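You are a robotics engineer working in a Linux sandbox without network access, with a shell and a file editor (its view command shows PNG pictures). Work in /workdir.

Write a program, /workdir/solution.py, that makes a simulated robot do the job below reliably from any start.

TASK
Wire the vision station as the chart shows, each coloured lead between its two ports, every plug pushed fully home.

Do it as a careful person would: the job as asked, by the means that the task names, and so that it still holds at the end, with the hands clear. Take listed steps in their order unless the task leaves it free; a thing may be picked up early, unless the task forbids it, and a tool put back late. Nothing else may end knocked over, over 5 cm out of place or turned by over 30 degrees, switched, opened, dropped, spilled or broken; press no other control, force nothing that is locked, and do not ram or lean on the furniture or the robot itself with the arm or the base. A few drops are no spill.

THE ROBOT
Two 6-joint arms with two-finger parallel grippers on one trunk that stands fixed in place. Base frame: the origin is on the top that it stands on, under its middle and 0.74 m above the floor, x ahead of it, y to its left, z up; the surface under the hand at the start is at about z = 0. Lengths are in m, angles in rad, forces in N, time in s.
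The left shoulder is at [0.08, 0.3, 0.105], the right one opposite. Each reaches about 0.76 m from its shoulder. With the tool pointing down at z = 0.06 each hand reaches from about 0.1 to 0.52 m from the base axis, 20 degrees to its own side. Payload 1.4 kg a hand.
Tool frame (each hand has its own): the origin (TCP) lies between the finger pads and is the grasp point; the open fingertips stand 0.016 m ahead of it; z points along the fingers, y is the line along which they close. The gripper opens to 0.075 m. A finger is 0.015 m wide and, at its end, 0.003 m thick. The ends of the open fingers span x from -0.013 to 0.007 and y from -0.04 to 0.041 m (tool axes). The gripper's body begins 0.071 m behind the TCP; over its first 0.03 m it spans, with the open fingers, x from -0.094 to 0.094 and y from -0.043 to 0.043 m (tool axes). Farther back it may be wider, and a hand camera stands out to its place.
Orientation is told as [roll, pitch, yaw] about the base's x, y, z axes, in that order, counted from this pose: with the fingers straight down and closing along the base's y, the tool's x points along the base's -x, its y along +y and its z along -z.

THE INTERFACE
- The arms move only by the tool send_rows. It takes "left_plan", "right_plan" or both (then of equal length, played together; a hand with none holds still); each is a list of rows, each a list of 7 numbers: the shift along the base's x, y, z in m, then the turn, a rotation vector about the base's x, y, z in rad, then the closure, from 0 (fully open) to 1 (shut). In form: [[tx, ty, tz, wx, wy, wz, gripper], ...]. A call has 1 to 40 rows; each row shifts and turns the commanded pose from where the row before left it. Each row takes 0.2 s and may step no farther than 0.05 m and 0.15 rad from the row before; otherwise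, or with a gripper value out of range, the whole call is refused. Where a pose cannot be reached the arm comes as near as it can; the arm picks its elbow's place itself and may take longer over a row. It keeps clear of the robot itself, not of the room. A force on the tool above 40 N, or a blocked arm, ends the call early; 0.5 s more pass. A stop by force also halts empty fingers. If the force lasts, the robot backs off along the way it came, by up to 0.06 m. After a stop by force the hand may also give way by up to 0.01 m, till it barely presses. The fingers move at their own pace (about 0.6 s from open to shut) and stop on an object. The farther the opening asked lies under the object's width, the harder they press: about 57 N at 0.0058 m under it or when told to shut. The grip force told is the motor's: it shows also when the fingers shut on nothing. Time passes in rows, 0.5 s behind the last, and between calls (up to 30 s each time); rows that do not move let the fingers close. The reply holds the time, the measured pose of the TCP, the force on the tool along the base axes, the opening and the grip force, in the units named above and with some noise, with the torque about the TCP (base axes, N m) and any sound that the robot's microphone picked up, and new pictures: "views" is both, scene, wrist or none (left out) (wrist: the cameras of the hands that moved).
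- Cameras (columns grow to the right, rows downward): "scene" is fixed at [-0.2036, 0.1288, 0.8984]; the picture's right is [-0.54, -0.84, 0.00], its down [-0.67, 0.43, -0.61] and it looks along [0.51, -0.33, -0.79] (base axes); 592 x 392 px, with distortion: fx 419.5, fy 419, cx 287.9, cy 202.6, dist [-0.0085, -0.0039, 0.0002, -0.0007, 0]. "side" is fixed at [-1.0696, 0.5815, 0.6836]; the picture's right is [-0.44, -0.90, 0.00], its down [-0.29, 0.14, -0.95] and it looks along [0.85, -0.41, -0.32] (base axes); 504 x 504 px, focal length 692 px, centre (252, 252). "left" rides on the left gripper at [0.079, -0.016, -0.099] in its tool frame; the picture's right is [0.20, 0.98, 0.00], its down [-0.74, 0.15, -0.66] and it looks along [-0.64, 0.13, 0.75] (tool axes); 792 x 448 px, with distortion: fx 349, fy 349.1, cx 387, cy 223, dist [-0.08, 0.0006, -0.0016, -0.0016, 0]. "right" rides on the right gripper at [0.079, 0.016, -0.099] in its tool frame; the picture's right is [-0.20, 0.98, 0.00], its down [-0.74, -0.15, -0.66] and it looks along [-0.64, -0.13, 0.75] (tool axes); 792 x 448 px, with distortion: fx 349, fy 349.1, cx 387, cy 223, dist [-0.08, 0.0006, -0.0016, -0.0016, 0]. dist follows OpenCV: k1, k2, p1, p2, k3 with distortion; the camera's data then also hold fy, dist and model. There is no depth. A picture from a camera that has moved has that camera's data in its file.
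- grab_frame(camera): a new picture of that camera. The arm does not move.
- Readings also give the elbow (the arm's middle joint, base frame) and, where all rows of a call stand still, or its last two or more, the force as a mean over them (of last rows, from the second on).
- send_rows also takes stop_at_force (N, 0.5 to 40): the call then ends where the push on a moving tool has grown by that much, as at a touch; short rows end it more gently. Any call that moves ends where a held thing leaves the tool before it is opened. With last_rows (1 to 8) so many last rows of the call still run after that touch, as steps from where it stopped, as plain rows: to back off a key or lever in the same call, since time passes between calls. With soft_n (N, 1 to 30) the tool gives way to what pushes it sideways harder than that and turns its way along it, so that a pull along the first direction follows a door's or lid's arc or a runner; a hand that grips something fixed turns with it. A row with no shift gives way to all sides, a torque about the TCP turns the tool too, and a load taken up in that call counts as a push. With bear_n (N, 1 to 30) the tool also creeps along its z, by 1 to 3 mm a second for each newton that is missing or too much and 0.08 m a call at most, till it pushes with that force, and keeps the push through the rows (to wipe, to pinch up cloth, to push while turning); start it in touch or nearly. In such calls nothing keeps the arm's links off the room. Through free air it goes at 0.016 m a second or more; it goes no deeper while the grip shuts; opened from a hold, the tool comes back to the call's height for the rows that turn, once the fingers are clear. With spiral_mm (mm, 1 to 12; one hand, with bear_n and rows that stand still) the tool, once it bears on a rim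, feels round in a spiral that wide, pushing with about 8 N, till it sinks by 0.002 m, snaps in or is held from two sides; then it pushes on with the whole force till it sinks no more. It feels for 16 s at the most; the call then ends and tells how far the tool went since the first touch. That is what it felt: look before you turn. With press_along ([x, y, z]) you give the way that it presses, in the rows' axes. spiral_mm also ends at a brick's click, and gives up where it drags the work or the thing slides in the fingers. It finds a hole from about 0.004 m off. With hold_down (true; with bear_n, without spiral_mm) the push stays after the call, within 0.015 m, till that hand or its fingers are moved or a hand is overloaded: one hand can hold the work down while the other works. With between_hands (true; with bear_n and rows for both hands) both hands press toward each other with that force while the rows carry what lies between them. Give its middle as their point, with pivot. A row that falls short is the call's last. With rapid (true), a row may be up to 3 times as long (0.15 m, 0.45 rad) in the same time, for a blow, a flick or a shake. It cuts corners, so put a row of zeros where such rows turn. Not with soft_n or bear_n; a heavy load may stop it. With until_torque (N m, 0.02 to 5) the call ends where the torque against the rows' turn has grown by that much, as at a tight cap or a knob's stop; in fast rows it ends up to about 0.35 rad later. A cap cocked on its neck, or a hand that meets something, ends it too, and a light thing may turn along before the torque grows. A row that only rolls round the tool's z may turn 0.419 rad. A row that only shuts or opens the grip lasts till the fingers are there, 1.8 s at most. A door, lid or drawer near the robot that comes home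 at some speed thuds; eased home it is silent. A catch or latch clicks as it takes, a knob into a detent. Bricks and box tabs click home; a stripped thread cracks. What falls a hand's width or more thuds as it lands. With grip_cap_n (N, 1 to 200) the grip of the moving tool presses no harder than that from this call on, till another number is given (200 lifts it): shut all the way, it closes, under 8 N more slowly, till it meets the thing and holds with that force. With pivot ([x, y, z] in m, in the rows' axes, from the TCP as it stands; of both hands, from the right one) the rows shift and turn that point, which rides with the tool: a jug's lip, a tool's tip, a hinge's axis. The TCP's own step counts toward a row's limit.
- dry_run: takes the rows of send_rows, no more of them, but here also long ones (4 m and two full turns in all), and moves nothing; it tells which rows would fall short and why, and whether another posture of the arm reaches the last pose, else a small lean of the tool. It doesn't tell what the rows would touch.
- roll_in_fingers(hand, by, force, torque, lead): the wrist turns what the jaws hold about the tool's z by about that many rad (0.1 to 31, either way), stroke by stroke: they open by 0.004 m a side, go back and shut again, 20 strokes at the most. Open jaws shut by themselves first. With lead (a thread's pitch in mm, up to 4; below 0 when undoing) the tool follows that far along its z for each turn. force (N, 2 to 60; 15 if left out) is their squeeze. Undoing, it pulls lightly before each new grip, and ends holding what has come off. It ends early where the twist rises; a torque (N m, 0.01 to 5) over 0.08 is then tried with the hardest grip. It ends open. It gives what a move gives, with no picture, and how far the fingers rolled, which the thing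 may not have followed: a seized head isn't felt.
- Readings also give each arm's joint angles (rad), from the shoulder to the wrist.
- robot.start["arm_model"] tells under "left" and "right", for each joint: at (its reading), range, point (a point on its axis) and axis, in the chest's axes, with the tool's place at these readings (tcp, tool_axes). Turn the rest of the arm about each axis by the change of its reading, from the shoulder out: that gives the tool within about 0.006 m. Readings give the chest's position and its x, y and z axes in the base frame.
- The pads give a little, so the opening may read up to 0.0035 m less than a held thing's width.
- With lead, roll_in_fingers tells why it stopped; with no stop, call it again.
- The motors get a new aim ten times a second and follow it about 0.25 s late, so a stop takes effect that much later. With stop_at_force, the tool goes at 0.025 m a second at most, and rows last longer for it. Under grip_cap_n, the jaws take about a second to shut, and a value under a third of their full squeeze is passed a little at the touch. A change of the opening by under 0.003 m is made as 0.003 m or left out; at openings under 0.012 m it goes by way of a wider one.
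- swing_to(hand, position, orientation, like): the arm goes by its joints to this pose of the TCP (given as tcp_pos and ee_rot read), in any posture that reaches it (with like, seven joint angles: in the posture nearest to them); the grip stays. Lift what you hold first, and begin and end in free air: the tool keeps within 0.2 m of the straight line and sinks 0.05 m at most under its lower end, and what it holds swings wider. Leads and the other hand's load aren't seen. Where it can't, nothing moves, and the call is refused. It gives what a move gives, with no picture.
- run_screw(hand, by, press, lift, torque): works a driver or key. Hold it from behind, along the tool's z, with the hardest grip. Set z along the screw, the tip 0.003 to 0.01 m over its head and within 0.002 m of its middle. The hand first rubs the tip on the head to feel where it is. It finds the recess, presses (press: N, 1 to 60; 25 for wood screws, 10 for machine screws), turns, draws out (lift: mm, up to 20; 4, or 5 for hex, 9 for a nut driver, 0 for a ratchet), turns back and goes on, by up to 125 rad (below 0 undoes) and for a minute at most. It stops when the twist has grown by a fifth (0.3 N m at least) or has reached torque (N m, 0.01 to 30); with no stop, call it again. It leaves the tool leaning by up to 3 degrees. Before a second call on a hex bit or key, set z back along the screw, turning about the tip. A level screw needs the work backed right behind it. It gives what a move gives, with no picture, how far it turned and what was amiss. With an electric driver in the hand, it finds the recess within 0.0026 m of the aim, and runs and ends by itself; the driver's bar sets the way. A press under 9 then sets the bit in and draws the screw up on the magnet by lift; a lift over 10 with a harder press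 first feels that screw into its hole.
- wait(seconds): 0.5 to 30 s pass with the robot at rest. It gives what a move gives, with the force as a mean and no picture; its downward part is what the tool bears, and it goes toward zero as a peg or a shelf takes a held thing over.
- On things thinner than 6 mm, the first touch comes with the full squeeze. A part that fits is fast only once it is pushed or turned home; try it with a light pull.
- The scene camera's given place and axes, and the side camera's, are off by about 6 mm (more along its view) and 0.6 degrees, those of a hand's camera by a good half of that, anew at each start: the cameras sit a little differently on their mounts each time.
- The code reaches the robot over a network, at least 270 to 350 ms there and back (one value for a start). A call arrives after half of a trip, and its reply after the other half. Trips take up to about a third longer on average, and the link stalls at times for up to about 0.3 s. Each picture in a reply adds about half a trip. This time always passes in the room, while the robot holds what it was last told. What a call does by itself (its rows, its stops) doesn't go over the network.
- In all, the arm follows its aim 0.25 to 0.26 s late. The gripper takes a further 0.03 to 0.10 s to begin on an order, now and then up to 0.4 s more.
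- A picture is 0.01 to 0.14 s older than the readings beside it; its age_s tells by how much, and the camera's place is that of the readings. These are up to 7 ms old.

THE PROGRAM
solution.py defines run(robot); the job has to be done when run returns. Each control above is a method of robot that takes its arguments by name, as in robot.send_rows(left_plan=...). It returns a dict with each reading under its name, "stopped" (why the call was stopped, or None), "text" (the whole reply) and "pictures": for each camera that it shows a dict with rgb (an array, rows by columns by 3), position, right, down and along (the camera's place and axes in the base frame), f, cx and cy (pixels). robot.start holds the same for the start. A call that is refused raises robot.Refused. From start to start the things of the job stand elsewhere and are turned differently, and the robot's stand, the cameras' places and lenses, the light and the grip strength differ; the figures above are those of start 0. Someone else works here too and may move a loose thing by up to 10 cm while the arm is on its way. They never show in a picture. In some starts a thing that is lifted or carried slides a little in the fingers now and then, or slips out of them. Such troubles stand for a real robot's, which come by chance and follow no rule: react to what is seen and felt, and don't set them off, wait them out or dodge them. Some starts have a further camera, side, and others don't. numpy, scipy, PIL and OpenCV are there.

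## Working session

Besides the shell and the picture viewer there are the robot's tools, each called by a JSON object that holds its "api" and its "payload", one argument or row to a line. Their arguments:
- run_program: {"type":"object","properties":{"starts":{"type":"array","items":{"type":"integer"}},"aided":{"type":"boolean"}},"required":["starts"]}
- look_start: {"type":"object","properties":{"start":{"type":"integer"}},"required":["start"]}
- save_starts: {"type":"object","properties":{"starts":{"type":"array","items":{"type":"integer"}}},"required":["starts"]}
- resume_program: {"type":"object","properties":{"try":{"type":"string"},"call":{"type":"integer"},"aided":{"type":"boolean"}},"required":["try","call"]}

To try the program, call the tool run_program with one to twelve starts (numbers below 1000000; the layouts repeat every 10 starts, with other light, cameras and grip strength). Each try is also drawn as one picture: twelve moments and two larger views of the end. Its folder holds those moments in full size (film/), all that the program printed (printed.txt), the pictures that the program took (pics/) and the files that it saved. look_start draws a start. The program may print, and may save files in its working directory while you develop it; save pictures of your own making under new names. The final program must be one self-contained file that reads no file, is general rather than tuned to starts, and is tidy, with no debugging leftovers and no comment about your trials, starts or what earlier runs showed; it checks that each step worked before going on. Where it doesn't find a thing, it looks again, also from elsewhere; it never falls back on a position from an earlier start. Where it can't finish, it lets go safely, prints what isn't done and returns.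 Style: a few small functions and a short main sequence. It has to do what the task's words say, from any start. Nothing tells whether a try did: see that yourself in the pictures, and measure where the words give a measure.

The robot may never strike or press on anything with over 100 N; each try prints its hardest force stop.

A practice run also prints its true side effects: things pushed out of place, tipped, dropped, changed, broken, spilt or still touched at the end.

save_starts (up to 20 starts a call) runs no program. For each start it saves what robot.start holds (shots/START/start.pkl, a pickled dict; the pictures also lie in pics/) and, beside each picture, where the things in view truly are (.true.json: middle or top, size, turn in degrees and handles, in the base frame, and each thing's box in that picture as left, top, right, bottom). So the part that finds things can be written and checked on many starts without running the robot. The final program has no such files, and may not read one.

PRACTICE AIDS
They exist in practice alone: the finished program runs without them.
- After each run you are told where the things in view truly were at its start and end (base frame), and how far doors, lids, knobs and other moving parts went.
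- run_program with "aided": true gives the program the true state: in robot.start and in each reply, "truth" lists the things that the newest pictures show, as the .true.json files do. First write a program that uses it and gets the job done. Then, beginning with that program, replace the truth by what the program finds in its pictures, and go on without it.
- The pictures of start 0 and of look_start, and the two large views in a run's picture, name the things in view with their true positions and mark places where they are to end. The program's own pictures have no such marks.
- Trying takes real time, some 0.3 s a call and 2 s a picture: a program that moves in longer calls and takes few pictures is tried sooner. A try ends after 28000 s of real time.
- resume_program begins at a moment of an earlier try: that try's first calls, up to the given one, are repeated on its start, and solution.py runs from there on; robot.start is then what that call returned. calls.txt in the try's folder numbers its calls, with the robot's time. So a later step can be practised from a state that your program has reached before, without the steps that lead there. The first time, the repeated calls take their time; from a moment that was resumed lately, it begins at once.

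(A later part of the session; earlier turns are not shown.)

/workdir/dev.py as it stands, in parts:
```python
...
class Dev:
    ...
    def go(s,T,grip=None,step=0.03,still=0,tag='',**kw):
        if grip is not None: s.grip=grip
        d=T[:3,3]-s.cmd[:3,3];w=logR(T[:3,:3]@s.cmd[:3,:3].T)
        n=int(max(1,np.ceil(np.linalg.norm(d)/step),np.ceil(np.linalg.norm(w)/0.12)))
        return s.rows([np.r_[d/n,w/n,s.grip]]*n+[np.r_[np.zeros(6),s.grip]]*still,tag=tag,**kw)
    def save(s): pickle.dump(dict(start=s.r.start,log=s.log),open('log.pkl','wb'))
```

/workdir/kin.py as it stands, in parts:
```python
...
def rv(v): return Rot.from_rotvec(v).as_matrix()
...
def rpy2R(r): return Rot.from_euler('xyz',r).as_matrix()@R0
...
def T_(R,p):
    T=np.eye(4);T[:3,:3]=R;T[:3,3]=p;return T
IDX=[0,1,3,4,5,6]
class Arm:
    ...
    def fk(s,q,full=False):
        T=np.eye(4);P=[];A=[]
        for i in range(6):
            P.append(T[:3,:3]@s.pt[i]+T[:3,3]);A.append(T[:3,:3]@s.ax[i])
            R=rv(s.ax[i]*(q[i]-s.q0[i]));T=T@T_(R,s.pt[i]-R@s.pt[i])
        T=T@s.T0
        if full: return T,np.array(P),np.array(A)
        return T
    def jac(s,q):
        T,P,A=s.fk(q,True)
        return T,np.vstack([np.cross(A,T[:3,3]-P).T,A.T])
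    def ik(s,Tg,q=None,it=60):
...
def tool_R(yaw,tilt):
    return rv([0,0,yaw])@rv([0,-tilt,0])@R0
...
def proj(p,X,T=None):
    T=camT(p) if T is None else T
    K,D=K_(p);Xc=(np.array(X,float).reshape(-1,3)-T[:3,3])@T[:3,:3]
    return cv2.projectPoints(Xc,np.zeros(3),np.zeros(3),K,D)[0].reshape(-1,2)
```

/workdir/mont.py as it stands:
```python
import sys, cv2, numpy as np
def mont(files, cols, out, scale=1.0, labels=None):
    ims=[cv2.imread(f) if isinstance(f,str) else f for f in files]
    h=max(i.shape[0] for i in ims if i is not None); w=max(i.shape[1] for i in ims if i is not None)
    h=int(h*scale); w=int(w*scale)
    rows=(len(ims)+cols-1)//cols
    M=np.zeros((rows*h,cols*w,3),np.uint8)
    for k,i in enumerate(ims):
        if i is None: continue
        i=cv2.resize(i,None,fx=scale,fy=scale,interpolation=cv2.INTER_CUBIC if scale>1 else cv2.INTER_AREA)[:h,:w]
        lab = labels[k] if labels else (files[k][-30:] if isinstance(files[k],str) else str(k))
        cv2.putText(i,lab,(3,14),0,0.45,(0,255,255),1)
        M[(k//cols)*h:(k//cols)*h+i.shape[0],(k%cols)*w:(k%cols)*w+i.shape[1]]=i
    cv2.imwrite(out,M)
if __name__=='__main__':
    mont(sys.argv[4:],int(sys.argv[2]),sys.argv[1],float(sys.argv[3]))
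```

View /workdir/runs/002_start0/film.png

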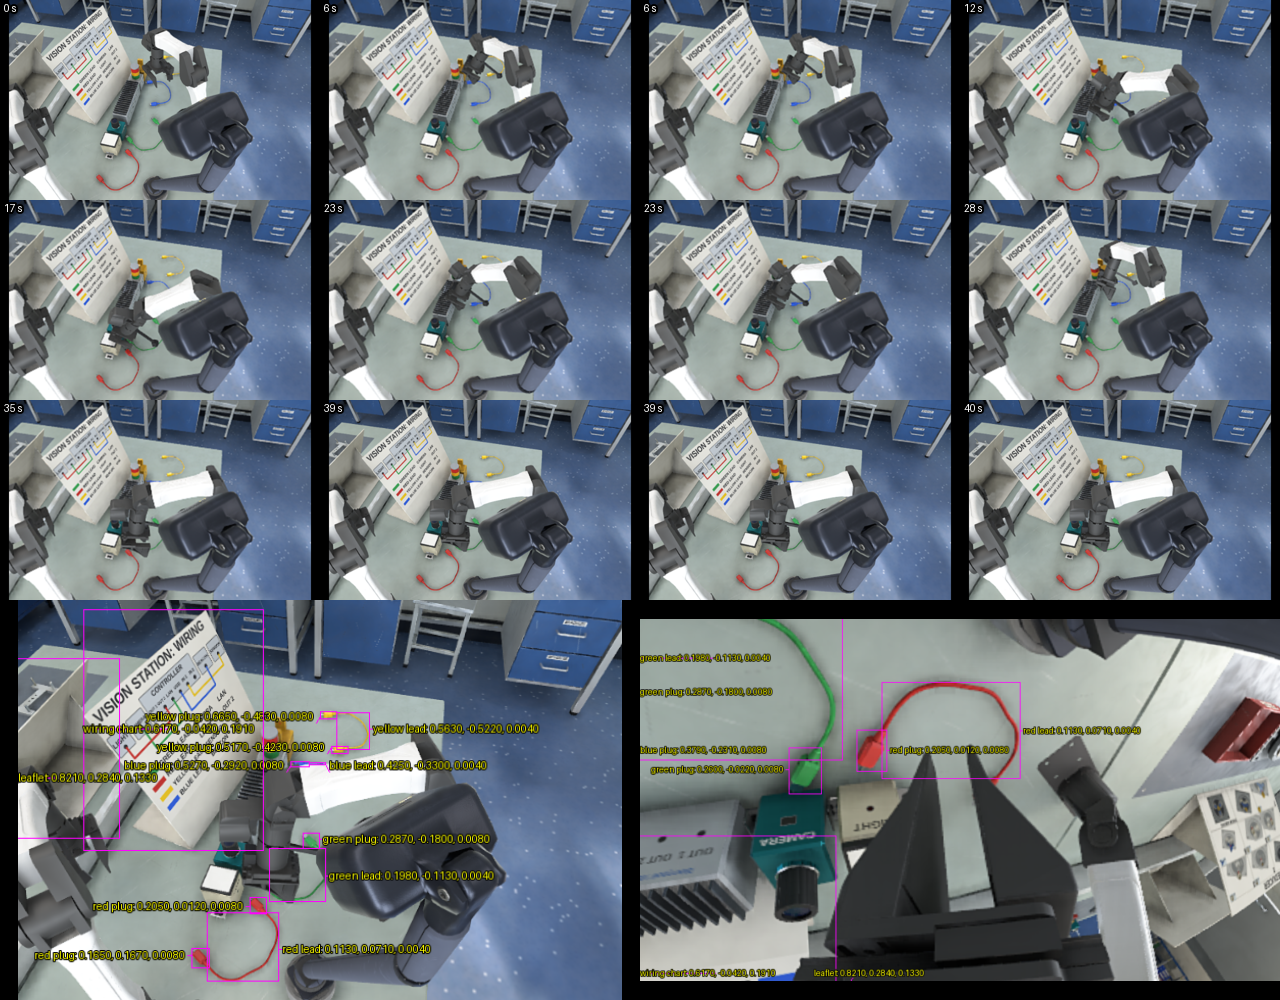

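```bash
cd /workdir; cat > solution.py <<'EOF'
import sys,os
sys.path.insert(0,'/workdir')
from dev import *
def run(robot):
    d=Dev(robot); l=Dev(robot,'left'); a=Arm(robot.start,'right')
    try:
        d.go(T_(tool_R(0,0),[0.33,-0.3,0.22]))
        l.go(T_(tool_R(0,0),[0.25,0.25,0.22]))
        d.go(T_(tool_R(1.45,0.9),[0.22,0.02,0.25]),views='wrist',still=1)
        l.go(l.cmd,grip=0.77,still=2)
        d.go(d.cmd,views='wrist')
        l.go(T_(tool_R(1.57,0),[0.25,0.25,0.22]))
        d.go(d.cmd,views='wrist')
        l.go(l.cmd,grip=0.,still=2)
        d.go(d.cmd,views='wrist')
        d.go(T_(tool_R(0.785,0.5),[0.3,-0.2,0.2]))
        d.go(T_(tool_R(0.785,0.5),[0.3,-0.2,0.1]))
        q0,_=a.ik(d.cmd)
        rng=np.random.default_rng(0)
        amp=np.array([.03,.04,.04,.08,.08,.08])
        seq=list(np.linspace(0,1,6))+list(np.linspace(1,-1,17))[1:]+list(np.linspace(-1,1,17))[1:]
        for s in seq:
            d.go(a.fk(q0+s*amp*np.array([1,1,1,1,1,1])),tag='tri')
        for i in range(40):
            d.go(a.fk(q0+rng.uniform(-1,1,6)*amp),tag='rnd',still=i%3)
        for i in range(3):
            d.go(d.cmd,still=5,tag='still')
    finally:
        d.save()
EOF
```

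```text
(no output)
```

{"api": "run_program", "payload": {
  "starts": [0]
}}

```text
start 0: the program ran to its end; ended at 125 s after 92 calls; force stops 0; side effects: none; picture: runs/003_start0/film.png
truly, at the start (base frame, m): green lead middle [0.198, -0.113, 0.004]; green plug middle [0.287, -0.18, 0.008], turned -81.0 degrees; green plug middle [0.26, -0.022, 0.008], turned -81.0 degrees; red lead middle [0.113, 0.071, 0.004]; red plug middle [0.205, 0.012, 0.008], turned -75.0 degrees; red plug middle [0.165, 0.167, 0.008], turned -75.0 degrees; yellow lead middle [0.563, -0.522, 0.004]; yellow plug middle [0.517, -0.423, 0.008], turned -22.0 degrees; yellow plug middle [0.665, -0.483, 0.008], turned -22.0 degrees; blue lead middle [0.425, -0.33, 0.004]; blue plug middle [0.379, -0.231, 0.008], turned -22.0 degrees; blue plug middle [0.527, -0.292, 0.008], turned -22.0 degrees; wiring chart middle [0.617, -0.042, 0.191], turned -55.0 degrees; leaflet middle [0.821, 0.284, 0.133], turned 135.0 degrees
truly, at the end (base frame, m): green lead middle [0.197, -0.114, 0.004]; green plug middle [0.284, -0.184, 0.008], turned -83.0 degrees; green plug middle [0.26, -0.022, 0.008], turned -81.0 degrees; red lead middle [0.113, 0.071, 0.004]; red plug middle [0.205, 0.012, 0.008], turned -75.0 degrees; red plug middle [0.165, 0.167, 0.008], turned -75.0 degrees; yellow lead middle [0.563, -0.522, 0.004]; yellow plug middle [0.517, -0.423, 0.008], turned -22.0 degrees; yellow plug middle [0.665, -0.483, 0.008], turned -22.0 degrees; blue lead middle [0.424, -0.329, 0.004]; blue plug middle [0.378, -0.23, 0.008], turned -22.0 degrees; blue plug middle [0.527, -0.292, 0.008], turned -22.0 degrees; wiring chart middle [0.617, -0.042, 0.191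], turned -55.0 degrees
0749 None
68 rnd t 97.0 p [ 0.3414 -0.2003  0.0464] err mm [ 43.2   5.  -53.2] deg [ 0.9 -0.3 -0.4] F [0.9, -0.1, 0.2] w 0.0749 None
69 rnd t 98.3 p [ 0.3329 -0.1962  0.0431] err mm [ 37.5   2.3 -57.7] deg [-0.5 -0.   0.4] F [-2.2, -0.5, -0.8] w 0.0749 None
70 rnd t 99.6 p [ 0.3394 -0.1967  0.0536] err mm [ 37.    2.9 -58.9] deg [-0.6  1.1  0. ] F [2.1, 0.8, 0.4] w 0.0749 None
71 rnd t 101.0 p [ 0.342  -0.1859  0.0458] err mm [ 37.2   2.1 -57.7] deg [-0.1  1.5 -0.5] F [0.4, -0.5, 0.6] w 0.0749 None
72 rnd t 102.3 p [ 0.3331 -0.1902  0.0275] err mm [ 36.2   2.2 -59.3] deg [-0.3  0.   0.7] F [-2.4, -0.3, -0.9] w 0.0749 None
73 rnd t 103.8 p [ 0.3192 -0.196   0.0362] err mm [ 36.3   0.8 -63.1] deg [-0.1  1.4 -0.4] F [1.1, -0.1, -0.5] w 0.0749 None
74 rnd t 105.4 p [ 0.3189 -0.2026  0.0343] err mm [ 38.3   8.5 -50.9] deg [2.2 0.  0.5] F [-2.2, 0.3, 4.1] w 0.0749 None
75 rnd t 106.7 p [ 0.3335 -0.2008  0.0465] err mm [ 31.1   0.7 -65.3] deg [-0.5  2.9 -0.1] F [1.9, 1.5, 0.0] w 0.0749 None
76 rnd t 108.2 p [ 0.3299 -0.1933  0.0348] err mm [ 36.7   1.9 -56.1] deg [-0.8  0.3  0.5] F [0.2, 0.0, 0.2] w 0.0749 None
77 rnd t 109.7 p [ 0.3203 -0.1894  0.0367] err mm [ 38.5   0.8 -59.9] deg [-1.   1.2  0.5] F [1.8, 0.4, -0.2] w 0.0749 None
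78 rnd t 110.9 p [ 0.3471 -0.1918  0.0476] err mm [ 32.4   1.8 -58.9] deg [ 0.4  1.5 -0.1] F [-1.9, -2.4, -0.1] w 0.0749 None
79 rnd t 112.5 p [ 0.3442 -0.1919  0.0396] err mm [ 40.    3.7 -51.4] deg [-0.4 -0.   0.7] F [-0.2, 0.2, 1.2] w 0.0749 None
80 rnd t 113.9 p [ 0.3328 -0.1931  0.0474] err mm [ 34.    1.8 -64.8] deg [-0.9  1.5 -0.1] F [-0.6, 1.0, -0.8] w 0.0749 None
81 rnd t 115.2 p [ 0.3296 -0.208   0.035 ] err mm [ 43.5   5.1 -51.9] deg [ 0.9 -0.3 -0.3] F [-0.5, 0.4, 1.2] w 0.0749 None
82 rnd t 116.5 p [ 0.3293 -0.2087  0.0377] err mm [ 37.    2.7 -59.5] deg [-1.   1.1  0.4] F [1.5, 1.1, 1.1] w 0.0749 None
83 rnd t 118.0 p [ 0.33   -0.1985  0.039 ] err mm [ 35.   -1.4 -59.5] deg [-0.9  1.   0.2] F [-1.1, -1.0, -0.4] w 0.0749 None
84 rnd t 119.0 p [ 0.3315 -0.2009  0.0448] err mm [ 36.7   3.7 -58.3] deg [-0.2  0.   0.7] F [-0.6, 0.7, -0.5] w 0.0749 None
85 still t 121.1 p [ 0.3315 -0.201   0.0448] err mm [ 36.7   3.6 -58.3] deg [-0.3  0.1  0.7] F [-1.1, 0.5, -0.1] w 0.0749 None
86 still t 123.1 p [ 0.3315 -0.201   0.0448] err mm [ 36.7   3.6 -58.3] deg [-0.3  0.1  0.7] F [-1.9, 1.2, -1.1] w 0.0749 None
87 still t 125.2 p [ 0.3315 -0.201   0.0448] err mm [ 36.7   3.6 -58.3] deg [-0.3  0.1  0.7] F [-1.9, 0.0, -0.7] w 0.0749 None
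```

```bash
cd /workdir; head -24 runs/003_start0/printed.txt;  python3 mont.py tmp/a.png 2 1 $(ls runs/003_start0/pics/*right.png | sed -n 2,5p)
```

```text
0  t 1.4 p [ 0.3712 -0.2954  0.1567] err mm [ 41.2   4.6 -63.3] deg [ 0.6  1.2 -0.1] F [1.4, 0.4, 0.7] w 0.0749 None
0  t 3.2 p [0.3111 0.2662 0.1768] err mm [ 61.1  16.2 -43.2] deg [-0.7 -0.3 -0.1] F [3.1, 0.7, 1.0] w 0.0749 None
1  t 7.1 p [0.2582 0.0202 0.1951] err mm [ 38.2   0.2 -54.9] deg [-0.5  0.3 -0.6] F [0.2, -0.2, 0.7] w 0.0749 None
1  t 9.1 p [0.31   0.2664 0.1766] err mm [ 60.   16.4 -43.4] deg [-0.6 -0.2 -0.1] F [2.3, 0.3, 1.0] w 0.0169 None
2  t 10.2 p [0.2582 0.0202 0.1951] err mm [ 38.2   0.2 -54.9] deg [-0.5  0.3 -0.6] F [-0.6, -1.5, 0.8] w 0.0749 None
2  t 14.1 p [0.3081 0.265  0.1779] err mm [ 58.1  15.  -42.1] deg [-0.3 -0.5 -0.9] F [2.6, -0.1, 1.2] w 0.0169 None
3  t 15.2 p [0.2582 0.0202 0.1951] err mm [ 38.2   0.2 -54.9] deg [-0.5  0.3 -0.6] F [-0.3, -1.1, 0.1] w 0.0749 None
3  t 17.2 p [0.3081 0.2652 0.1778] err mm [ 58.1  15.2 -42.2] deg [-0.3 -0.4 -0.5] F [0.5, -0.3, 1.2] w 0.0749 None
4  t 18.3 p [0.2582 0.0202 0.1951] err mm [ 38.2   0.2 -54.9] deg [-0.5  0.3 -0.6] F [-0.9, 0.4, 0.8] w 0.0749 None
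5  t 21.0 p [ 0.3367 -0.1941  0.1415] err mm [ 36.7   5.9 -58.5] deg [0.6 0.4 0.3] F [-3.1, -0.1, -2.8] w 0.0749 None
6  t 22.6 p [ 0.3385 -0.1939  0.0475] err mm [ 38.5   6.1 -52.5] deg [0.6 0.2 0.2] F [0.5, -0.1, 1.7] w 0.0749 None
7 tri t 23.7 p [ 0.3383 -0.1937  0.0474] err mm [ 38.3   6.3 -52.6] deg [0.6 0.2 0.3] F [0.4, 0.6, 1.5] w 0.0749 None
8 tri t 24.8 p [ 0.3358 -0.1959  0.0406] err mm [ 41.5   6.5 -53.7] deg [ 0.5 -0.4  0.6] F [-0.6, -1.1, -0.1] w 0.0749 None
9 tri t 25.9 p [ 0.3316 -0.1985  0.036 ] err mm [ 43.1   6.5 -52.8] deg [ 0.7 -0.8  0.5] F [2.0, -0.4, 1.0] w 0.0749 None
10 tri t 27.0 p [ 0.3279 -0.2016  0.0327] err mm [ 45.3   6.1 -51. ] deg [ 1.  -1.2  0.5] F [0.3, -0.8, 0.6] w 0.0749 None
11 tri t 28.0 p [ 0.3264 -0.2024  0.0308] err mm [ 49.7   8.  -48. ] deg [ 1.6 -2.4  0.3] F [1.1, -1.0, 2.9] w 0.0749 None
12 tri t 29.1 p [ 0.3258 -0.2029  0.0303] err mm [ 55.1  10.4 -43.8] deg [ 2.4 -3.8 -0.1] F [0.4, -2.9, 7.3] w 0.0749 None
13 tri t 30.2 p [ 0.326  -0.2026  0.0305] err mm [ 51.6   8.9 -46.5] deg [ 1.8 -2.7 -0.6] F [-0.7, -1.0, 6.0] w 0.0749 None
14 tri t 31.3 p [ 0.3265 -0.2029  0.0308] err mm [ 48.3   6.8 -49.2] deg [ 1.2 -1.9 -0.7] F [-0.1, 0.4, 5.8] w 0.0749 None
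15 tri t 32.3 p [ 0.327  -0.203   0.0312] err mm [ 45.1   5.  -51.8] deg [ 0.6 -0.9 -0.4] F [1.7, -0.9, 3.7] w 0.0749 None
16 tri t 33.4 p [ 0.3269 -0.202   0.0317] err mm [ 41.3   4.3 -54.5] deg [-0.1 -0.1 -0.3] F [2.3, -1.4, 3.5] w 0.0749 None
17 tri t 34.5 p [ 0.3277 -0.2019  0.032 ] err mm [ 38.5   2.8 -57.5] deg [-0.4  0.8 -0.3] F [1.8, 1.0, 0.0] w 0.0749 None
18 tri t 35.6 p [ 0.3285 -0.2007  0.0331] err mm [ 35.6   2.4 -59.8] deg [-0.7  1.7 -0.2] F [-1.1, -1.2, -0.7] w 0.0749 None
19 tri t 36.6 p [ 0.3318 -0.1994  0.036 ] err mm [ 35.4   2.1 -60.4] deg [-0.8  1.6 -0.4] F [0.3, 0.7, -0.5] w 0.0749 None
```

View /workdir/tmp/a.png

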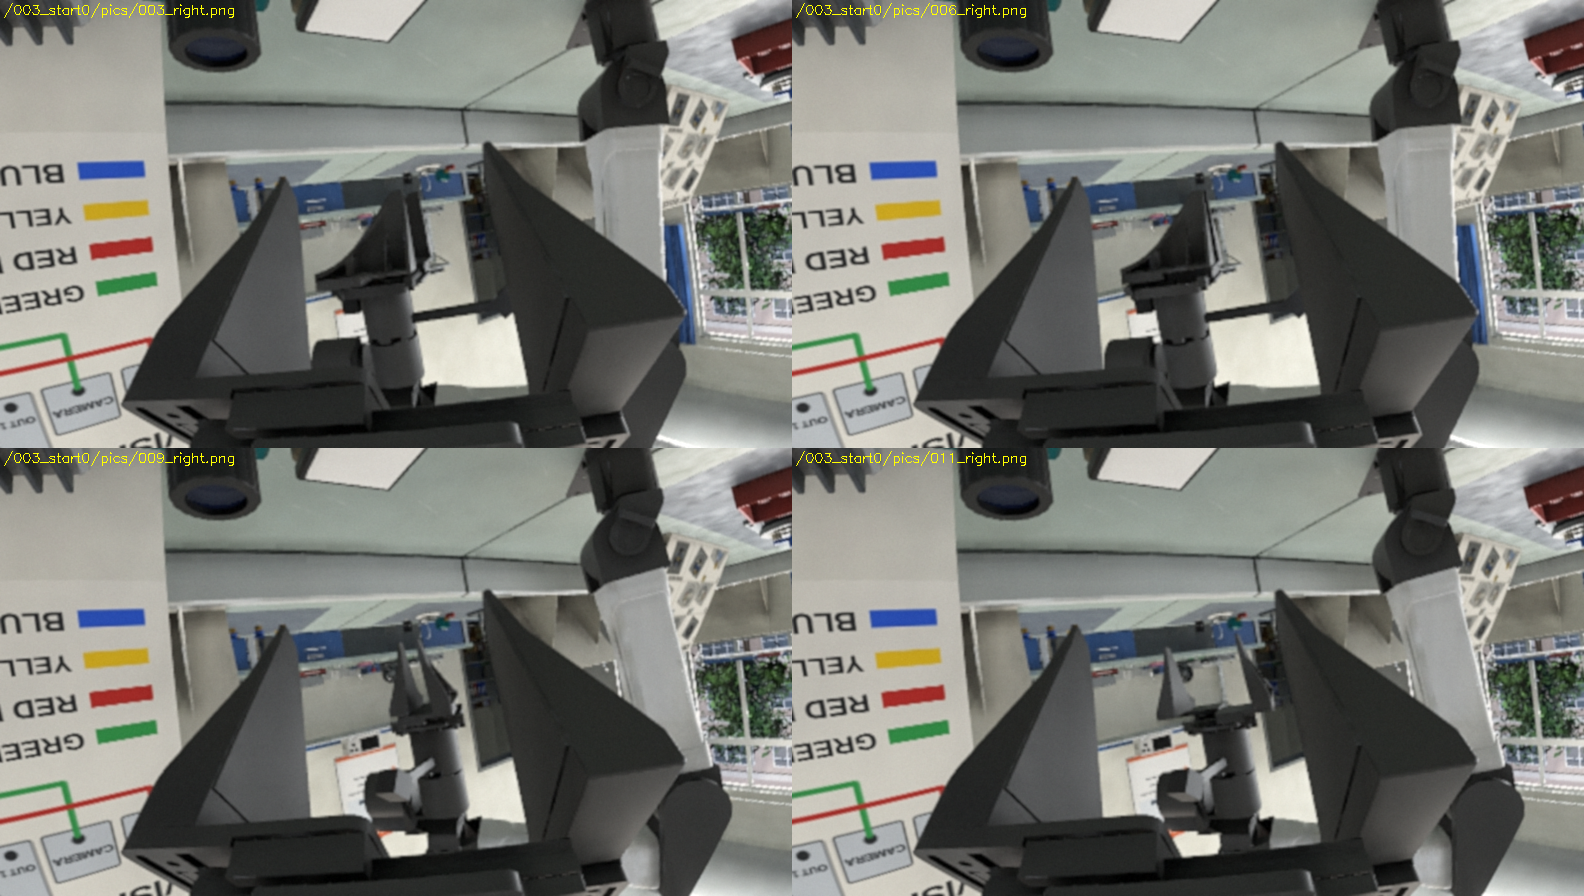

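```bash
cd /workdir; python3 - <<'EOF'
from kin import *
import pickle
np.set_printoptions(precision=4,suppress=True,linewidth=200)
L=pickle.load(open('runs/003_start0/log.pkl','rb'))
e=L['log'][0]
print(e['rows']); print(e['rep']['text']); print([k for k in e['rep']])
print(L['log'][1]['rep']['text'][-500:])
im=np.hstack([cv2.resize(cv2.imread(f'runs/003_start0/pics/{k:03d}_right.png')[150:420,290:520][::-1,::-1],None,fx=2.2,fy=2.2,interpolation=cv2.INTER_CUBIC) for k in (3,6,11)])
cv2.imwrite('tmp/a.png',(255*(im/255.)**0.6).astype(np.uint8))
EOF
cat runs/003_start0/calls.txt | head
```

```text
[array([-0.0137, -0.001 ,  0.0199, -0.0022, -0.0042,  0.0004,  0.    ]), array([-0.0137, -0.001 ,  0.0199, -0.0022, -0.0042,  0.0004,  0.    ]), array([-0.0137, -0.001 ,  0.0199, -0.0022, -0.0042,  0.0004,  0.    ]), array([-0.0137, -0.001 ,  0.0199, -0.0022, -0.0042,  0.0004,  0.    ]), array([-0.0137, -0.001 ,  0.0199, -0.0022, -0.0042,  0.0004,  0.    ])]
clock: 1.4
left_tcp_pos: [0.3977, 0.2935, 0.1149]
left_ee_rot: [-0.014, 0.011, 0.0]
left_wrist_force: [-0.7, -0.7, 1.4]
left_torque: [0.02, 0.0, 0.01]
left_width: 0.0749
left_finger_force: 0.0
left_joint angles: [0.012, 0.438, 0.0, 1.33, 1.384, 1.557, 0.012]
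left_elbow: [0.1921, 0.298, 0.3439]
right_tcp_pos: [0.3712, -0.2954, 0.1567]
right_ee_rot: [0.011, 0.021, -0.002]
right_wrist_force: [1.4, 0.4, 0.7]
right_torque: [-0.01, -0.03, 0.02]
right_width: 0.0749
right_finger_force: 0.0
right_joint angles: [0.009, 0.354, 0.0, 1.283, 1.524, 1.56, 0.01]
right_elbow: [0.1721, -0.299, 0.3528]
right hand out of reach, approached as far as the arm can: row 3 (row 3: joint 4 at its end (1 is at the shoulder); short by 0.02 m and 0.0 rad)
right joints allow a turn about the tool's z of: [2.094, -2.094]
chest position: [-0.0001, 0.0001, 0.1048]
chest axes: [[1.0, 0.0, 0.0], [0.0, 1.0, 0.0], [0.0, 0.0, 1.0]]
['stopped', 'text', 'clock', 'left_tcp_pos', 'left_ee_rot', 'left_wrist_force', 'left_torque', 'left_width', 'left_finger_force', 'left_joint angles', 'left_elbow', 'right_tcp_pos', 'right_ee_rot', 'right_wrist_force', 'right_torque', 'right_width', 'right_finger_force', 'right_joint angles', 'right_elbow', 'right hand out of reach, approached as far as the arm can', "right joints allow a turn about the tool's z of", 'chest position', 'chest axes', 'pictures']
lbow: [0.1078, 0.2951, 0.368]
right_tcp_pos: [0.2582, 0.0202, 0.1951]
right_ee_rot: [0.005, -0.89, 1.436]
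right_wrist_force: [0.2, -0.2, 0.7]
right_torque: [-0.01, 0.06, -0.03]
right_width: 0.0749
right_finger_force: 0.0
right_joint angles: [0.869, -0.143, 0.0, 1.878, 0.604, 1.136, -0.382]
right_elbow: [0.0488, -0.3133, 0.3661]
right joints allow a turn about the tool's z of: [2.443, -1.571]
chest position: [-0.0001, 0.0001, 0.1048]
chest axes: [[1.0, 0.0, 0.0], [0.0, 1.0, 0.0], [0.0, 0.0, 1.0]]
1 1.4 s send_rows
2 3.2 s send_rows
3 7.1 s send_rows
4 9.1 s send_rows
5 10.2 s send_rows
6 14.1 s send_rows
7 15.2 s send_rows
8 17.2 s send_rows
9 18.3 s send_rows
10 21.0 s send_rows
```

View /workdir/tmp/a.png

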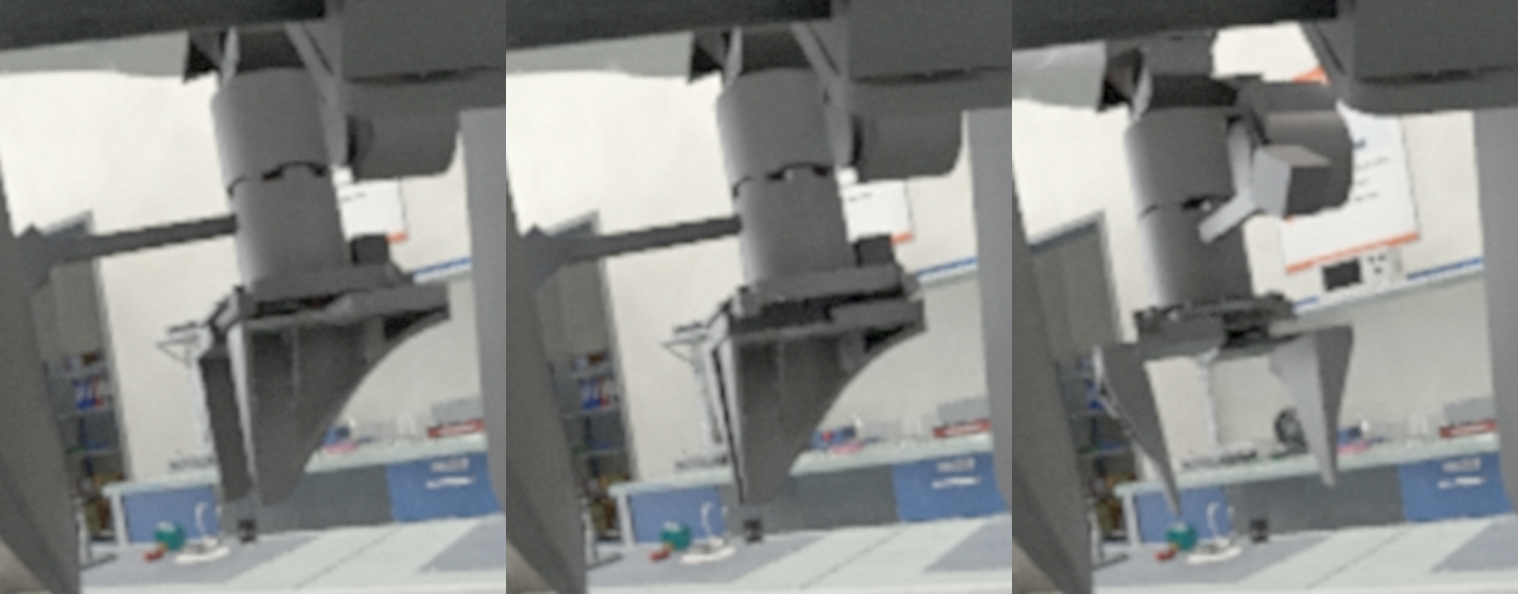

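```bash
cd /workdir; python3 - <<'EOF'
from kin import *
import pickle
np.set_printoptions(precision=4,suppress=True,linewidth=200)
L=pickle.load(open('runs/003_start0/log.pkl','rb'))
out=[]
for k in (1,2,4):
    r=L['log'][k]['rep'];p=r['pictures']['right']
    T=T_(rpy2R(r['left_ee_rot']),r['left_tcp_pos'])
    S=4
    im=cv2.resize(p['rgb'][:,:,::-1],None,fx=S,fy=S,interpolation=cv2.INTER_CUBIC)
    im=(255*(im/255.)**0.6).astype(np.uint8)
    def line(a,b,c):
        uv=(proj(p,np.array([a,b])@T[:3,:3].T+T[:3,3])+.5)*S
        cv2.line(im,tuple(uv[0].astype(int)),tuple(uv[1].astype(int)),c,1)
    for z in (0.016,0,-0.03,-0.071,-0.101):
        line([0,0,z],[0.06,0,z],(0,0,255));line([0,0,z],[-0.06,0,z],(255,0,255));line([0,0,z],[0,0.06,z],(0,255,0));line([0,0,z],[0,-0.06,z],(255,255,0))
    out.append(im[140*S:380*S,300*S:500*S][::-1,::-1])
    print(T,p['position'])
cv2.imwrite('tmp/a.png',cv2.resize(np.hstack(out),None,fx=.7,fy=.7,interpolation=cv2.INTER_AREA))
# joint model
a=Arm(L['start'],'right')
log=L['log']
r0=log[0]['rows'][0]
off=None
for nrows in (2,3):
    print(nrows, -(5-nrows)*r0)
qs=[];qc=[];F=[]
for e in log[7:]:
    q=np.array(e['rep']['right_joint angles'])[IDX]
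    C=e['cmd'].copy(); C[:3,3]-=3*r0[:3]; C[:3,:3]=rv(-3*r0[3:6])@C[:3,:3]
    c,_=a.ik(C,q)
    T,J=a.jac(q)
    tau=J.T@np.r_[e['rep']['right_wrist_force'],e['rep']['right_torque']]
    print(e['tag'],np.round(q*1e3),np.round((c-q)*1e3),np.round(tau,2),np.round((T[:3,3]-e['rep']['right_tcp_pos'])*1e3,1))
EOF
```

```text
[[-1.      0.0021  0.005   0.311 ]
 [ 0.002   0.9999 -0.012   0.2662]
 [-0.005  -0.012  -0.9999  0.1768]
 [ 0.      0.      0.      1.    ]] [ 0.2253 -0.1036  0.1968]
[[-1.      0.002   0.003   0.31  ]
 [ 0.002   0.9999 -0.01    0.2664]
 [-0.003  -0.01   -0.9999  0.1766]
 [ 0.      0.      0.      1.    ]] [ 0.2253 -0.1036  0.1968]
[[-0.0088 -0.9999  0.007   0.3081]
 [-0.9999  0.0088 -0.0051  0.2652]
 [ 0.005  -0.007  -1.      0.1778]
 [ 0.      0.      0.      1.    ]] [ 0.2253 -0.1036  0.1968]
2 [ 0.0411  0.0031 -0.0598  0.0066  0.0126 -0.0013 -0.    ]
3 [ 0.0274  0.0021 -0.0399  0.0044  0.0084 -0.0008 -0.    ]
tri [ 293. -105. 2267.  531. 1330. -440.] [-14.  25.   4. -17.  -2.  -7.] [ 0.15 -0.4  -0.59 -0.18 -0.13 -0.  ] [ 0.1  0.2 -0.3]
tri [ 297.  -87. 2271.  534. 1347. -433.] [-13.  19.   4.  -4.  -2.   0.] [-0.18  0.06  0.3   0.2   0.11 -0.07] [-0.   0.2 -0.1]
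tri [ 298.  -79. 2276.  545. 1361. -419.] [-9. 22.  3.  1.  0.  1.] [-0.25 -0.37 -0.86 -0.46  0.11 -0.11] [-0.1 -0.1 -0.1]
tri [ 298.  -72. 2278.  559. 1375. -408.] [-4. 27.  5.  3.  3.  4.] [-0.22 -0.18 -0.2  -0.06  0.08 -0.04] [-0.3 -0.2 -0.2]
tri [ 304.  -68. 2279.  560. 1389. -389.] [-5. 34.  9. 17.  6. -1.] [-0.31 -0.81 -1.06 -0.31  0.03 -0.07] [-0.   0.4  0.2]
tri [ 307.  -65. 2278.  564. 1403. -368.] [-3. 43. 14. 29.  9. -8.] [-0.77 -1.79 -1.78 -0.13  0.1  -0.02] [-0.4 -0.1 -0.2]
tri [ 307.  -65. 2278.  564. 1401. -368.] [ -6.  36.  11.  19.   0. -17.] [-0.22 -1.41 -1.26  0.04 -0.11  0.09] [-0.7 -0.1 -0.4]
tri [ 304.  -66. 2278.  562. 1396. -377.] [ -7.  29.   9.  11.  -5. -17.] [ 0.07 -1.35 -1.46 -0.11 -0.27  0.16] [-0.4  0.1 -0.2]
tri [ 300.  -66. 2278.  562. 1389. -393.] [-6. 22.  6.  1. -9. -9.] [-0.45 -0.91 -1.33 -0.34  0.08  0.05] [-0.4 -0.3 -0.6]
tri [ 304.  -66. 2276.  562. 1386. -400.] [-13.  15.   5.  -8. -16. -11.] [-0.6  -0.92 -1.45 -0.46  0.24 -0.06] [ 0.   0.2 -0.5]
tri [ 298.  -68. 2276.  560. 1377. -410.] [-10.  10.   3. -16. -18. -10.] [ 0.07 -0.13 -0.66 -0.47 -0.04 -0.01] [ 0.2 -0.2 -0. ]
tri [ 298.  -70. 2276.  557. 1368. -419.] [-13.   4.   0. -23. -19. -10.] [-0.21  0.28  0.67  0.37  0.13 -0.  ] [ 0.  -0.  -0.3]
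tri [ 297.  -80. 2276.  545. 1361. -424.] [-15.   7.  -2. -21. -23. -14.] [ 0.16  0.13  0.01 -0.06 -0.06  0.01] [-0.   0.4  0.2]
tri [ 293.  -86. 2276.  536. 1349. -440.] [-14.   6.  -5. -22. -21.  -7.] [ 0.26  0.2  -0.04 -0.16 -0.13 -0.01] [ 0.  -0.3 -0.1]
tri [ 290.  -94. 2276.  527. 1337. -443.] [-14.   6.  -7. -23. -19. -13.] [ 0.11 -0.16 -0.45 -0.26 -0.06 -0.02] [-0.   0.  -0.6]
tri [ 286. -103. 2276.  517. 1328. -454.] [-13.   8. -10. -23. -21. -11.] [ 0.09  0.3   0.27  0.05 -0.02  0.05] [-0.4 -0.4 -0.3]
tri [ 286. -108. 2274.  504. 1319. -464.] [-16.   6. -10. -20. -22.  -9.] [ 0.09  0.45  1.01  0.62 -0.03  0.08] [ 0.3  0.  -0.2]
tri [ 283. -112. 2274.  499. 1307. -478.] [-16.   2. -13. -25. -20.  -4.] [ 0.02  0.09  0.04 -0.01  0.04  0.  ] [-0.1  0.3  0.1]
tri [ 276. -119. 2271.  483. 1293. -483.] [-12.   2. -12. -19. -16.  -8.] [-0.09  0.   -0.48 -0.35  0.07 -0.  ] [-0.5  0.4 -0.5]
tri [ 272. -126. 2269.  476. 1281. -496.] [-11.   1. -13. -23. -15.  -4.] [ 0.18  0.43  0.69  0.29 -0.03  0.03] [-0.3  0.  -0.4]
tri [ 272. -141. 2265.  463. 1281. -499.] [-14.   9. -11. -20. -25. -10.] [ 0.1   0.15 -0.09 -0.13 -0.06  0.06] [-0.2 -0.1 -0. ]
tri [ 267. -143. 2264.  457. 1267. -513.] [-12.   3. -13. -24. -21.  -5.] [ 0.1   0.24  0.29  0.11 -0.02  0.05] [-0.2 -0.  -0.6]
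tri [ 269. -143. 2264.  457. 1269. -511.] [-11.  11. -10. -14. -13.   2.] [ 0.1   0.37  0.64  0.31 -0.05  0.02] [-0.1  0.1 -0.3]
tri [ 271. -141. 2264.  457. 1272. -510.] [-10.  16.  -8.  -4.  -6.  10.] [-0.01  0.19  0.33  0.15  0.02 -0.02] [-0.1  0.3 -0.6]
tri [ 271. -140. 2265.  468. 1278. -497.] [-7. 23. -6. -4. -1.  6.] [-0.25  0.01  0.16  0.1   0.14 -0.04] [-0.4 -0.2 -0.3]
tri [ 274. -134. 2264.  475. 1288. -487.] [-7. 24. -3. -1. -1.  5.] [-0.02  0.17  0.84  0.52 -0.    0.02] [ 0.   0.6 -0.1]
tri [ 274. -127. 2265.  482. 1299. -476.] [-4. 25. -1.  2. -2.  3.] [-0.11  0.26  0.4   0.18  0.05  0.01] [-0.2 -0.  -0.5]
tri [ 276. -117. 2265.  494. 1306. -473.] [-3. 22.  1. -0.  1.  8.] [-0.06 -0.26 -0.12  0.02  0.01 -0.03] [0.3 0.3 0.1]
tri [ 284. -115. 2267.  508. 1323. -459.] [-8. 27.  2. -4. -5.  3.] [-0.22 -0.11  0.32  0.25  0.13 -0.09] [-0.1  0.1 -0.2]
tri [ 286. -108. 2269.  510. 1332. -449.] [-7. 28.  2.  4. -4.  2.] [ 0.12 -0.56 -0.77 -0.31 -0.1  -0.03] [-0.  -0.3 -0.1]
tri [ 288.  -99. 2271.  525. 1337. -445.] [-6. 26.  3. -1.  1.  7.] [-0.24 -0.24  0.09  0.18  0.11 -0.04] [-0.2  0.3 -0.4]
tri [ 291.  -94. 2274.  534. 1353. -431.] [-6. 28.  2. -0. -4.  2.] [-0.12  0.09  0.25  0.12  0.08 -0.04] [-0.  -0.  -0.1]
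tri [ 291.  -82. 2274.  546. 1356. -428.] [-3. 24.  5. -2.  3.  8.] [-0.22 -0.52 -0.52 -0.11  0.07 -0.03] [-0.   0.1 -0.3]
tri [ 297.  -79. 2281.  552. 1372. -414.] [-6. 28.  0.  2. -2.  3.] [-0.07 -0.15 -0.19 -0.06  0.04 -0.05] [-0.2  0.1 -0.2]
tri [ 300.  -73. 2283.  559. 1382. -405.] [-6. 29.  1.  4. -2.  3.] [-0.   -0.39 -0.34 -0.04 -0.   -0.07] [-0.1 -0.5 -0.3]
tri [ 304.  -72. 2283.  560. 1389. -391.] [-7. 35.  4. 13.  2. -3.] [-0.09 -0.59 -0.34  0.16 -0.04 -0.02] [-0.5  0.5 -0.2]
tri [ 304.  -68. 2279.  564. 1393. -384.] [-3. 39. 10. 19.  8. -1.] [-0.61 -1.04 -1.12 -0.17  0.15 -0.04] [-0.1  0.3  0. ]
tri [ 305.  -66. 2279.  564. 1398. -375.] [-1. 44. 13. 29. 14. -1.] [-0.42 -1.59 -1.83 -0.32 -0.01 -0.04] [ 0.   0.2 -0.2]
rnd [ 298. -120. 2262.  463. 1391. -377.] [-11.   5. -13. -27. -17.   1.] [-0.07  0.5   0.67  0.25  0.11  0.02] [ 0.1 -0.   0.2]
rnd [ 298.  -89. 2267.  583. 1393. -518.] [-14.  31.   1.   1. -12. -12.] [-0.18 -0.11 -0.14 -0.06  0.03  0.04] [-0.  -0.2 -0.6]
rnd [ 302. -126. 2295.  475. 1391. -445.] [ -5.   6.   4. -22. -10.   4.] [-0.02 -0.08 -0.52 -0.37  0.02 -0.1 ] [-0.4  0.5 -0.1]
rnd [ 283. -122. 2260.  473. 1368. -429.] [-13.  22. -17. -18. -15.  12.] [ 0.63  0.57  1.24  0.67 -0.28  0.11] [-0.4  0.2 -0.6]
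rnd [ 288. -106. 2299.  576. 1368. -426.] [-5. 28.  7.  8. -8. -2.] [ 0.1  -0.69 -0.69 -0.04 -0.16  0.07] [-0.3  0.3 -0.5]
rnd [ 293. -110. 2272.  569. 1351. -468.] [ -4.  10. -21. -18. -20. -11.] [-0.3   0.34  0.18 -0.06  0.22 -0.05] [-0.2 -0.1 -0.4]
rnd [ 288.  -66. 2286.  508. 1351. -471.] [ -9.  33.   3. -16. -10.  -5.] [ 0.2  -0.56 -0.63 -0.11 -0.15  0.04] [ 0.   0.3 -0.1]
rnd [ 293.  -98. 2285.  576. 1307. -433.] [-10.   1. -16.   1. -22.   3.] [-0.15  0.51  0.55  0.06  0.16 -0.04] [-0.1  0.  -0.6]
rnd [ 272.  -72. 2286.  497. 1386. -503.] [-13.  30.  -6. -25.   5. -10.] [ 0.2  -0.06  0.16  0.21 -0.16  0.07] [-0.2  0.3  0.1]
rnd [ 278. -115. 2283.  562. 1309. -510.] [ -8.   2.  -6.  -3. -23.  -9.] [-0.19  0.41  0.38 -0.02  0.2  -0.06] [0.1 0.3 0. ]
rnd [ 281. -120. 2267.  548. 1307. -421.] [ -7.   2. -14. -21. -12.   3.] [ 0.17  0.17  0.67  0.46 -0.06  0.05] [-0.3  0.2 -0.3]
rnd [ 278.  -65. 2262.  482. 1347. -380.] [-12.  23. -12. -26.   3.   7.] [ 0.42  0.02  0.45  0.39 -0.23  0.04] [-0.3  0.6 -0. ]
rnd [ 283.  -65. 2264.  503. 1349. -372.] [-6. 27. -5.  4. -0.  5.] [-0.2  -0.41 -0.82 -0.42  0.05 -0.03] [-0.3  0.1 -0.5]
rnd [ 307.  -86. 2293.  510. 1347. -398.] [ -6.   8.  -3.   1. -16.  -8.] [-0.15 -0.21 -0.51 -0.29  0.09 -0.05] [-0.6  0.3 -0.1]
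rnd [ 288.  -73. 2292.  588. 1288. -407.] [-14.  22. -14.  -2. -18.  -7.] [ 0.24  0.29  0.9   0.55 -0.06  0.06] [ 0.1  0.3 -0.3]
rnd [ 304.  -73. 2246.  588. 1403. -380.] [ -2.  24. -17.  -9.   2.   2.] [-0.3   0.53  1.38  0.79  0.21 -0.02] [-0.2  0.5 -0.6]
rnd [ 271.  -56. 2269.  574. 1339. -483.] [-10.  31.  14.  -6.  -9.  -7.] [-0.02 -0.65 -0.89 -0.3  -0.03  0.04] [-0.2  0.1 -0.1]
rnd [ 302.  -56. 2260.  553. 1335. -384.] [ -6.   9. -14. -25. -16.   4.] [-0.3   0.39  0.87  0.49  0.22 -0.04] [ 0.2  0.5 -0.4]
rnd [ 274.  -59. 2265.  464. 1368. -511.] [-17.   3.   6. -25.  -4.  -7.] [ 0.14 -0.16 -0.46 -0.26 -0.13  0.03] [-0.1  0.4 -0.6]
rnd [ 298.  -73. 2295.  461. 1382. -510.] [ -5.   3.   4. -21.  -2.  -7.] [-0.31 -0.12 -0.54 -0.35  0.11 -0.05] [-0.3 -0.1 -0.2]
rnd [ 283.  -86. 2297.  497. 1328. -492.] [-12.  12.   5.  23. -37.   3.] [ 0.05 -0.77 -1.11 -0.51  0.04 -0.07] [-0.3 -0.4 -0.5]
rnd [ 298. -124. 2274.  501. 1335. -445.] [  1.   7. -19. -21.   2.   7.] [ 0.12  0.84  1.76  0.9  -0.03  0.07] [-0.  -0.  -0.1]
rnd [ 302. -110. 2272.  501. 1379. -433.] [ -7.  29. -15.   0.  -2.   6.] [-0.12  0.46  1.01  0.54  0.04  0.02] [ 0.   0.2 -0. ]
rnd [ 305. -110. 2274.  527. 1382. -497.] [ -3.  17.   5.  -1.  -0. -11.] [-0.1  -0.14 -0.36 -0.24  0.03 -0.04] [-0.5 -0.  -0.4]
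rnd [ 286.  -77. 2246.  576. 1333. -398.] [-11.  25. -15.  -2. -16.   4.] [0.09 0.32 0.93 0.54 0.03 0.02] [-0.1  0.1 -0.2]
rnd [ 267. -110. 2246.  559. 1312. -407.] [-12.   8.   1. -19. -19.  -3.] [-0.05 -0.22 -0.82 -0.55  0.01  0.01] [ 0.1 -0.1 -0.1]
rnd [ 305. -117. 2299.  466. 1314. -450.] [ -4.  10.   6. -29. -10. -10.] [-0.22 -0.16 -0.24 -0.07  0.09  0.01] [-0.3 -0.4 -0.1]
rnd [ 290.  -54. 2297.  487. 1306. -400.] [-10.  25. -21.   1. -13.  11.] [ 0.18  0.42  1.06  0.61 -0.03  0.04] [0.1 0.  0.1]
rnd [ 298.  -87. 2278.  597. 1306. -499.] [ -0.   4. -17.  -1.  -7.  -5.] [-0.13  0.02 -0.24 -0.26  0.07 -0.05] [-0.2 -0.1 -0.5]
rnd [ 304.  -84. 2278.  599. 1372. -410.] [ -6.  36.  -3. -12.  26.  -4.] [ 0.34 -0.86 -0.43  0.34 -0.37  0.09] [-0.3  0.2 -0.5]
rnd [ 302. -115. 2269.  567. 1365. -499.] [ -5.   1. -13. -27.  -5.  -4.] [ 0.15 -0.06 -0.66 -0.46 -0.11  0.06] [-0.3  0.  -0.1]
rnd [ 288.  -65. 2269.  552. 1302. -449.] [-13.  25.  -5. -19. -21.   6.] [ 0.01 -0.08 -0.13 -0.07  0.02 -0.05] [-0.1  0.2  0.1]
rnd [ 286. -105. 2306.  543. 1267. -417.] [ -7.  -0.   6. -24. -18.  11.] [-0.09 -0.03 -0.51 -0.38  0.07 -0.05] [-0.3  0.1 -0.3]
rnd [ 307. -103. 2274.  489. 1351. -492.] [ -2.  25. -16. -23.   1.  -5.] [-0.5   0.25  0.91  0.67  0.21  0.06] [-0.2 -0.4 -0.5]
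rnd [ 297.  -84. 2286.  471. 1342. -415.] [-13.  24.  12. -28. -15.   8.] [ 0.08 -0.31 -0.3  -0.03 -0.09  0.03] [-0.1  0.4 -0.2]
rnd [ 278. -106. 2267.  557. 1285. -456.] [-15.   6. -22.  -4. -22.  -5.] [ 0.28  0.23  0.33  0.12 -0.15  0.1 ] [-0.6  0.3 -0.7]
rnd [ 300.  -93. 2288.  560. 1396. -504.] [ -3.  20.  11. -10.  -1.  -8.] [ 0.17 -0.32 -0.25 -0.01 -0.12  0.01] [-0.1 -0.1 -0. ]
rnd [ 272. -115. 2304.  546. 1353. -501.] [-16.   5.   1. -20. -24.   2.] [ 0.19 -0.38 -0.87 -0.45 -0.11 -0.04] [ 0.  -0.2 -0.3]
rnd [ 290. -113. 2302.  524. 1346. -412.] [ -3.  21. -12. -20. -18.  10.] [-0.17  0.19  0.56  0.34  0.14 -0.  ] [-0.1 -0.1 -0.1]
rnd [ 274. -105. 2267.  565. 1340. -372.] [-15.  26. -18.   0. -11.   6.] [ 0.23  0.07  0.19  0.04 -0.09  0.02] [-0.3  0.6  0. ]
still [ 272. -105. 2267.  565. 1342. -370.] [-13.  26. -18.   0. -13.   4.] [ 0.21 -0.01  0.24  0.14 -0.07  0.03] [-0.  -0.1  0. ]
still [ 272. -105. 2267.  565. 1342. -370.] [-13.  26. -18.   0. -13.   4.] [ 0.51  0.34  0.76  0.37 -0.23  0.06] [-0.  -0.1  0. ]
still [ 272. -105. 2267.  565. 1342. -370.] [-13.  26. -18.   0. -13.   4.] [ 0.22  0.27  0.77  0.45 -0.08  0.01] [-0.  -0.1  0. ]
```

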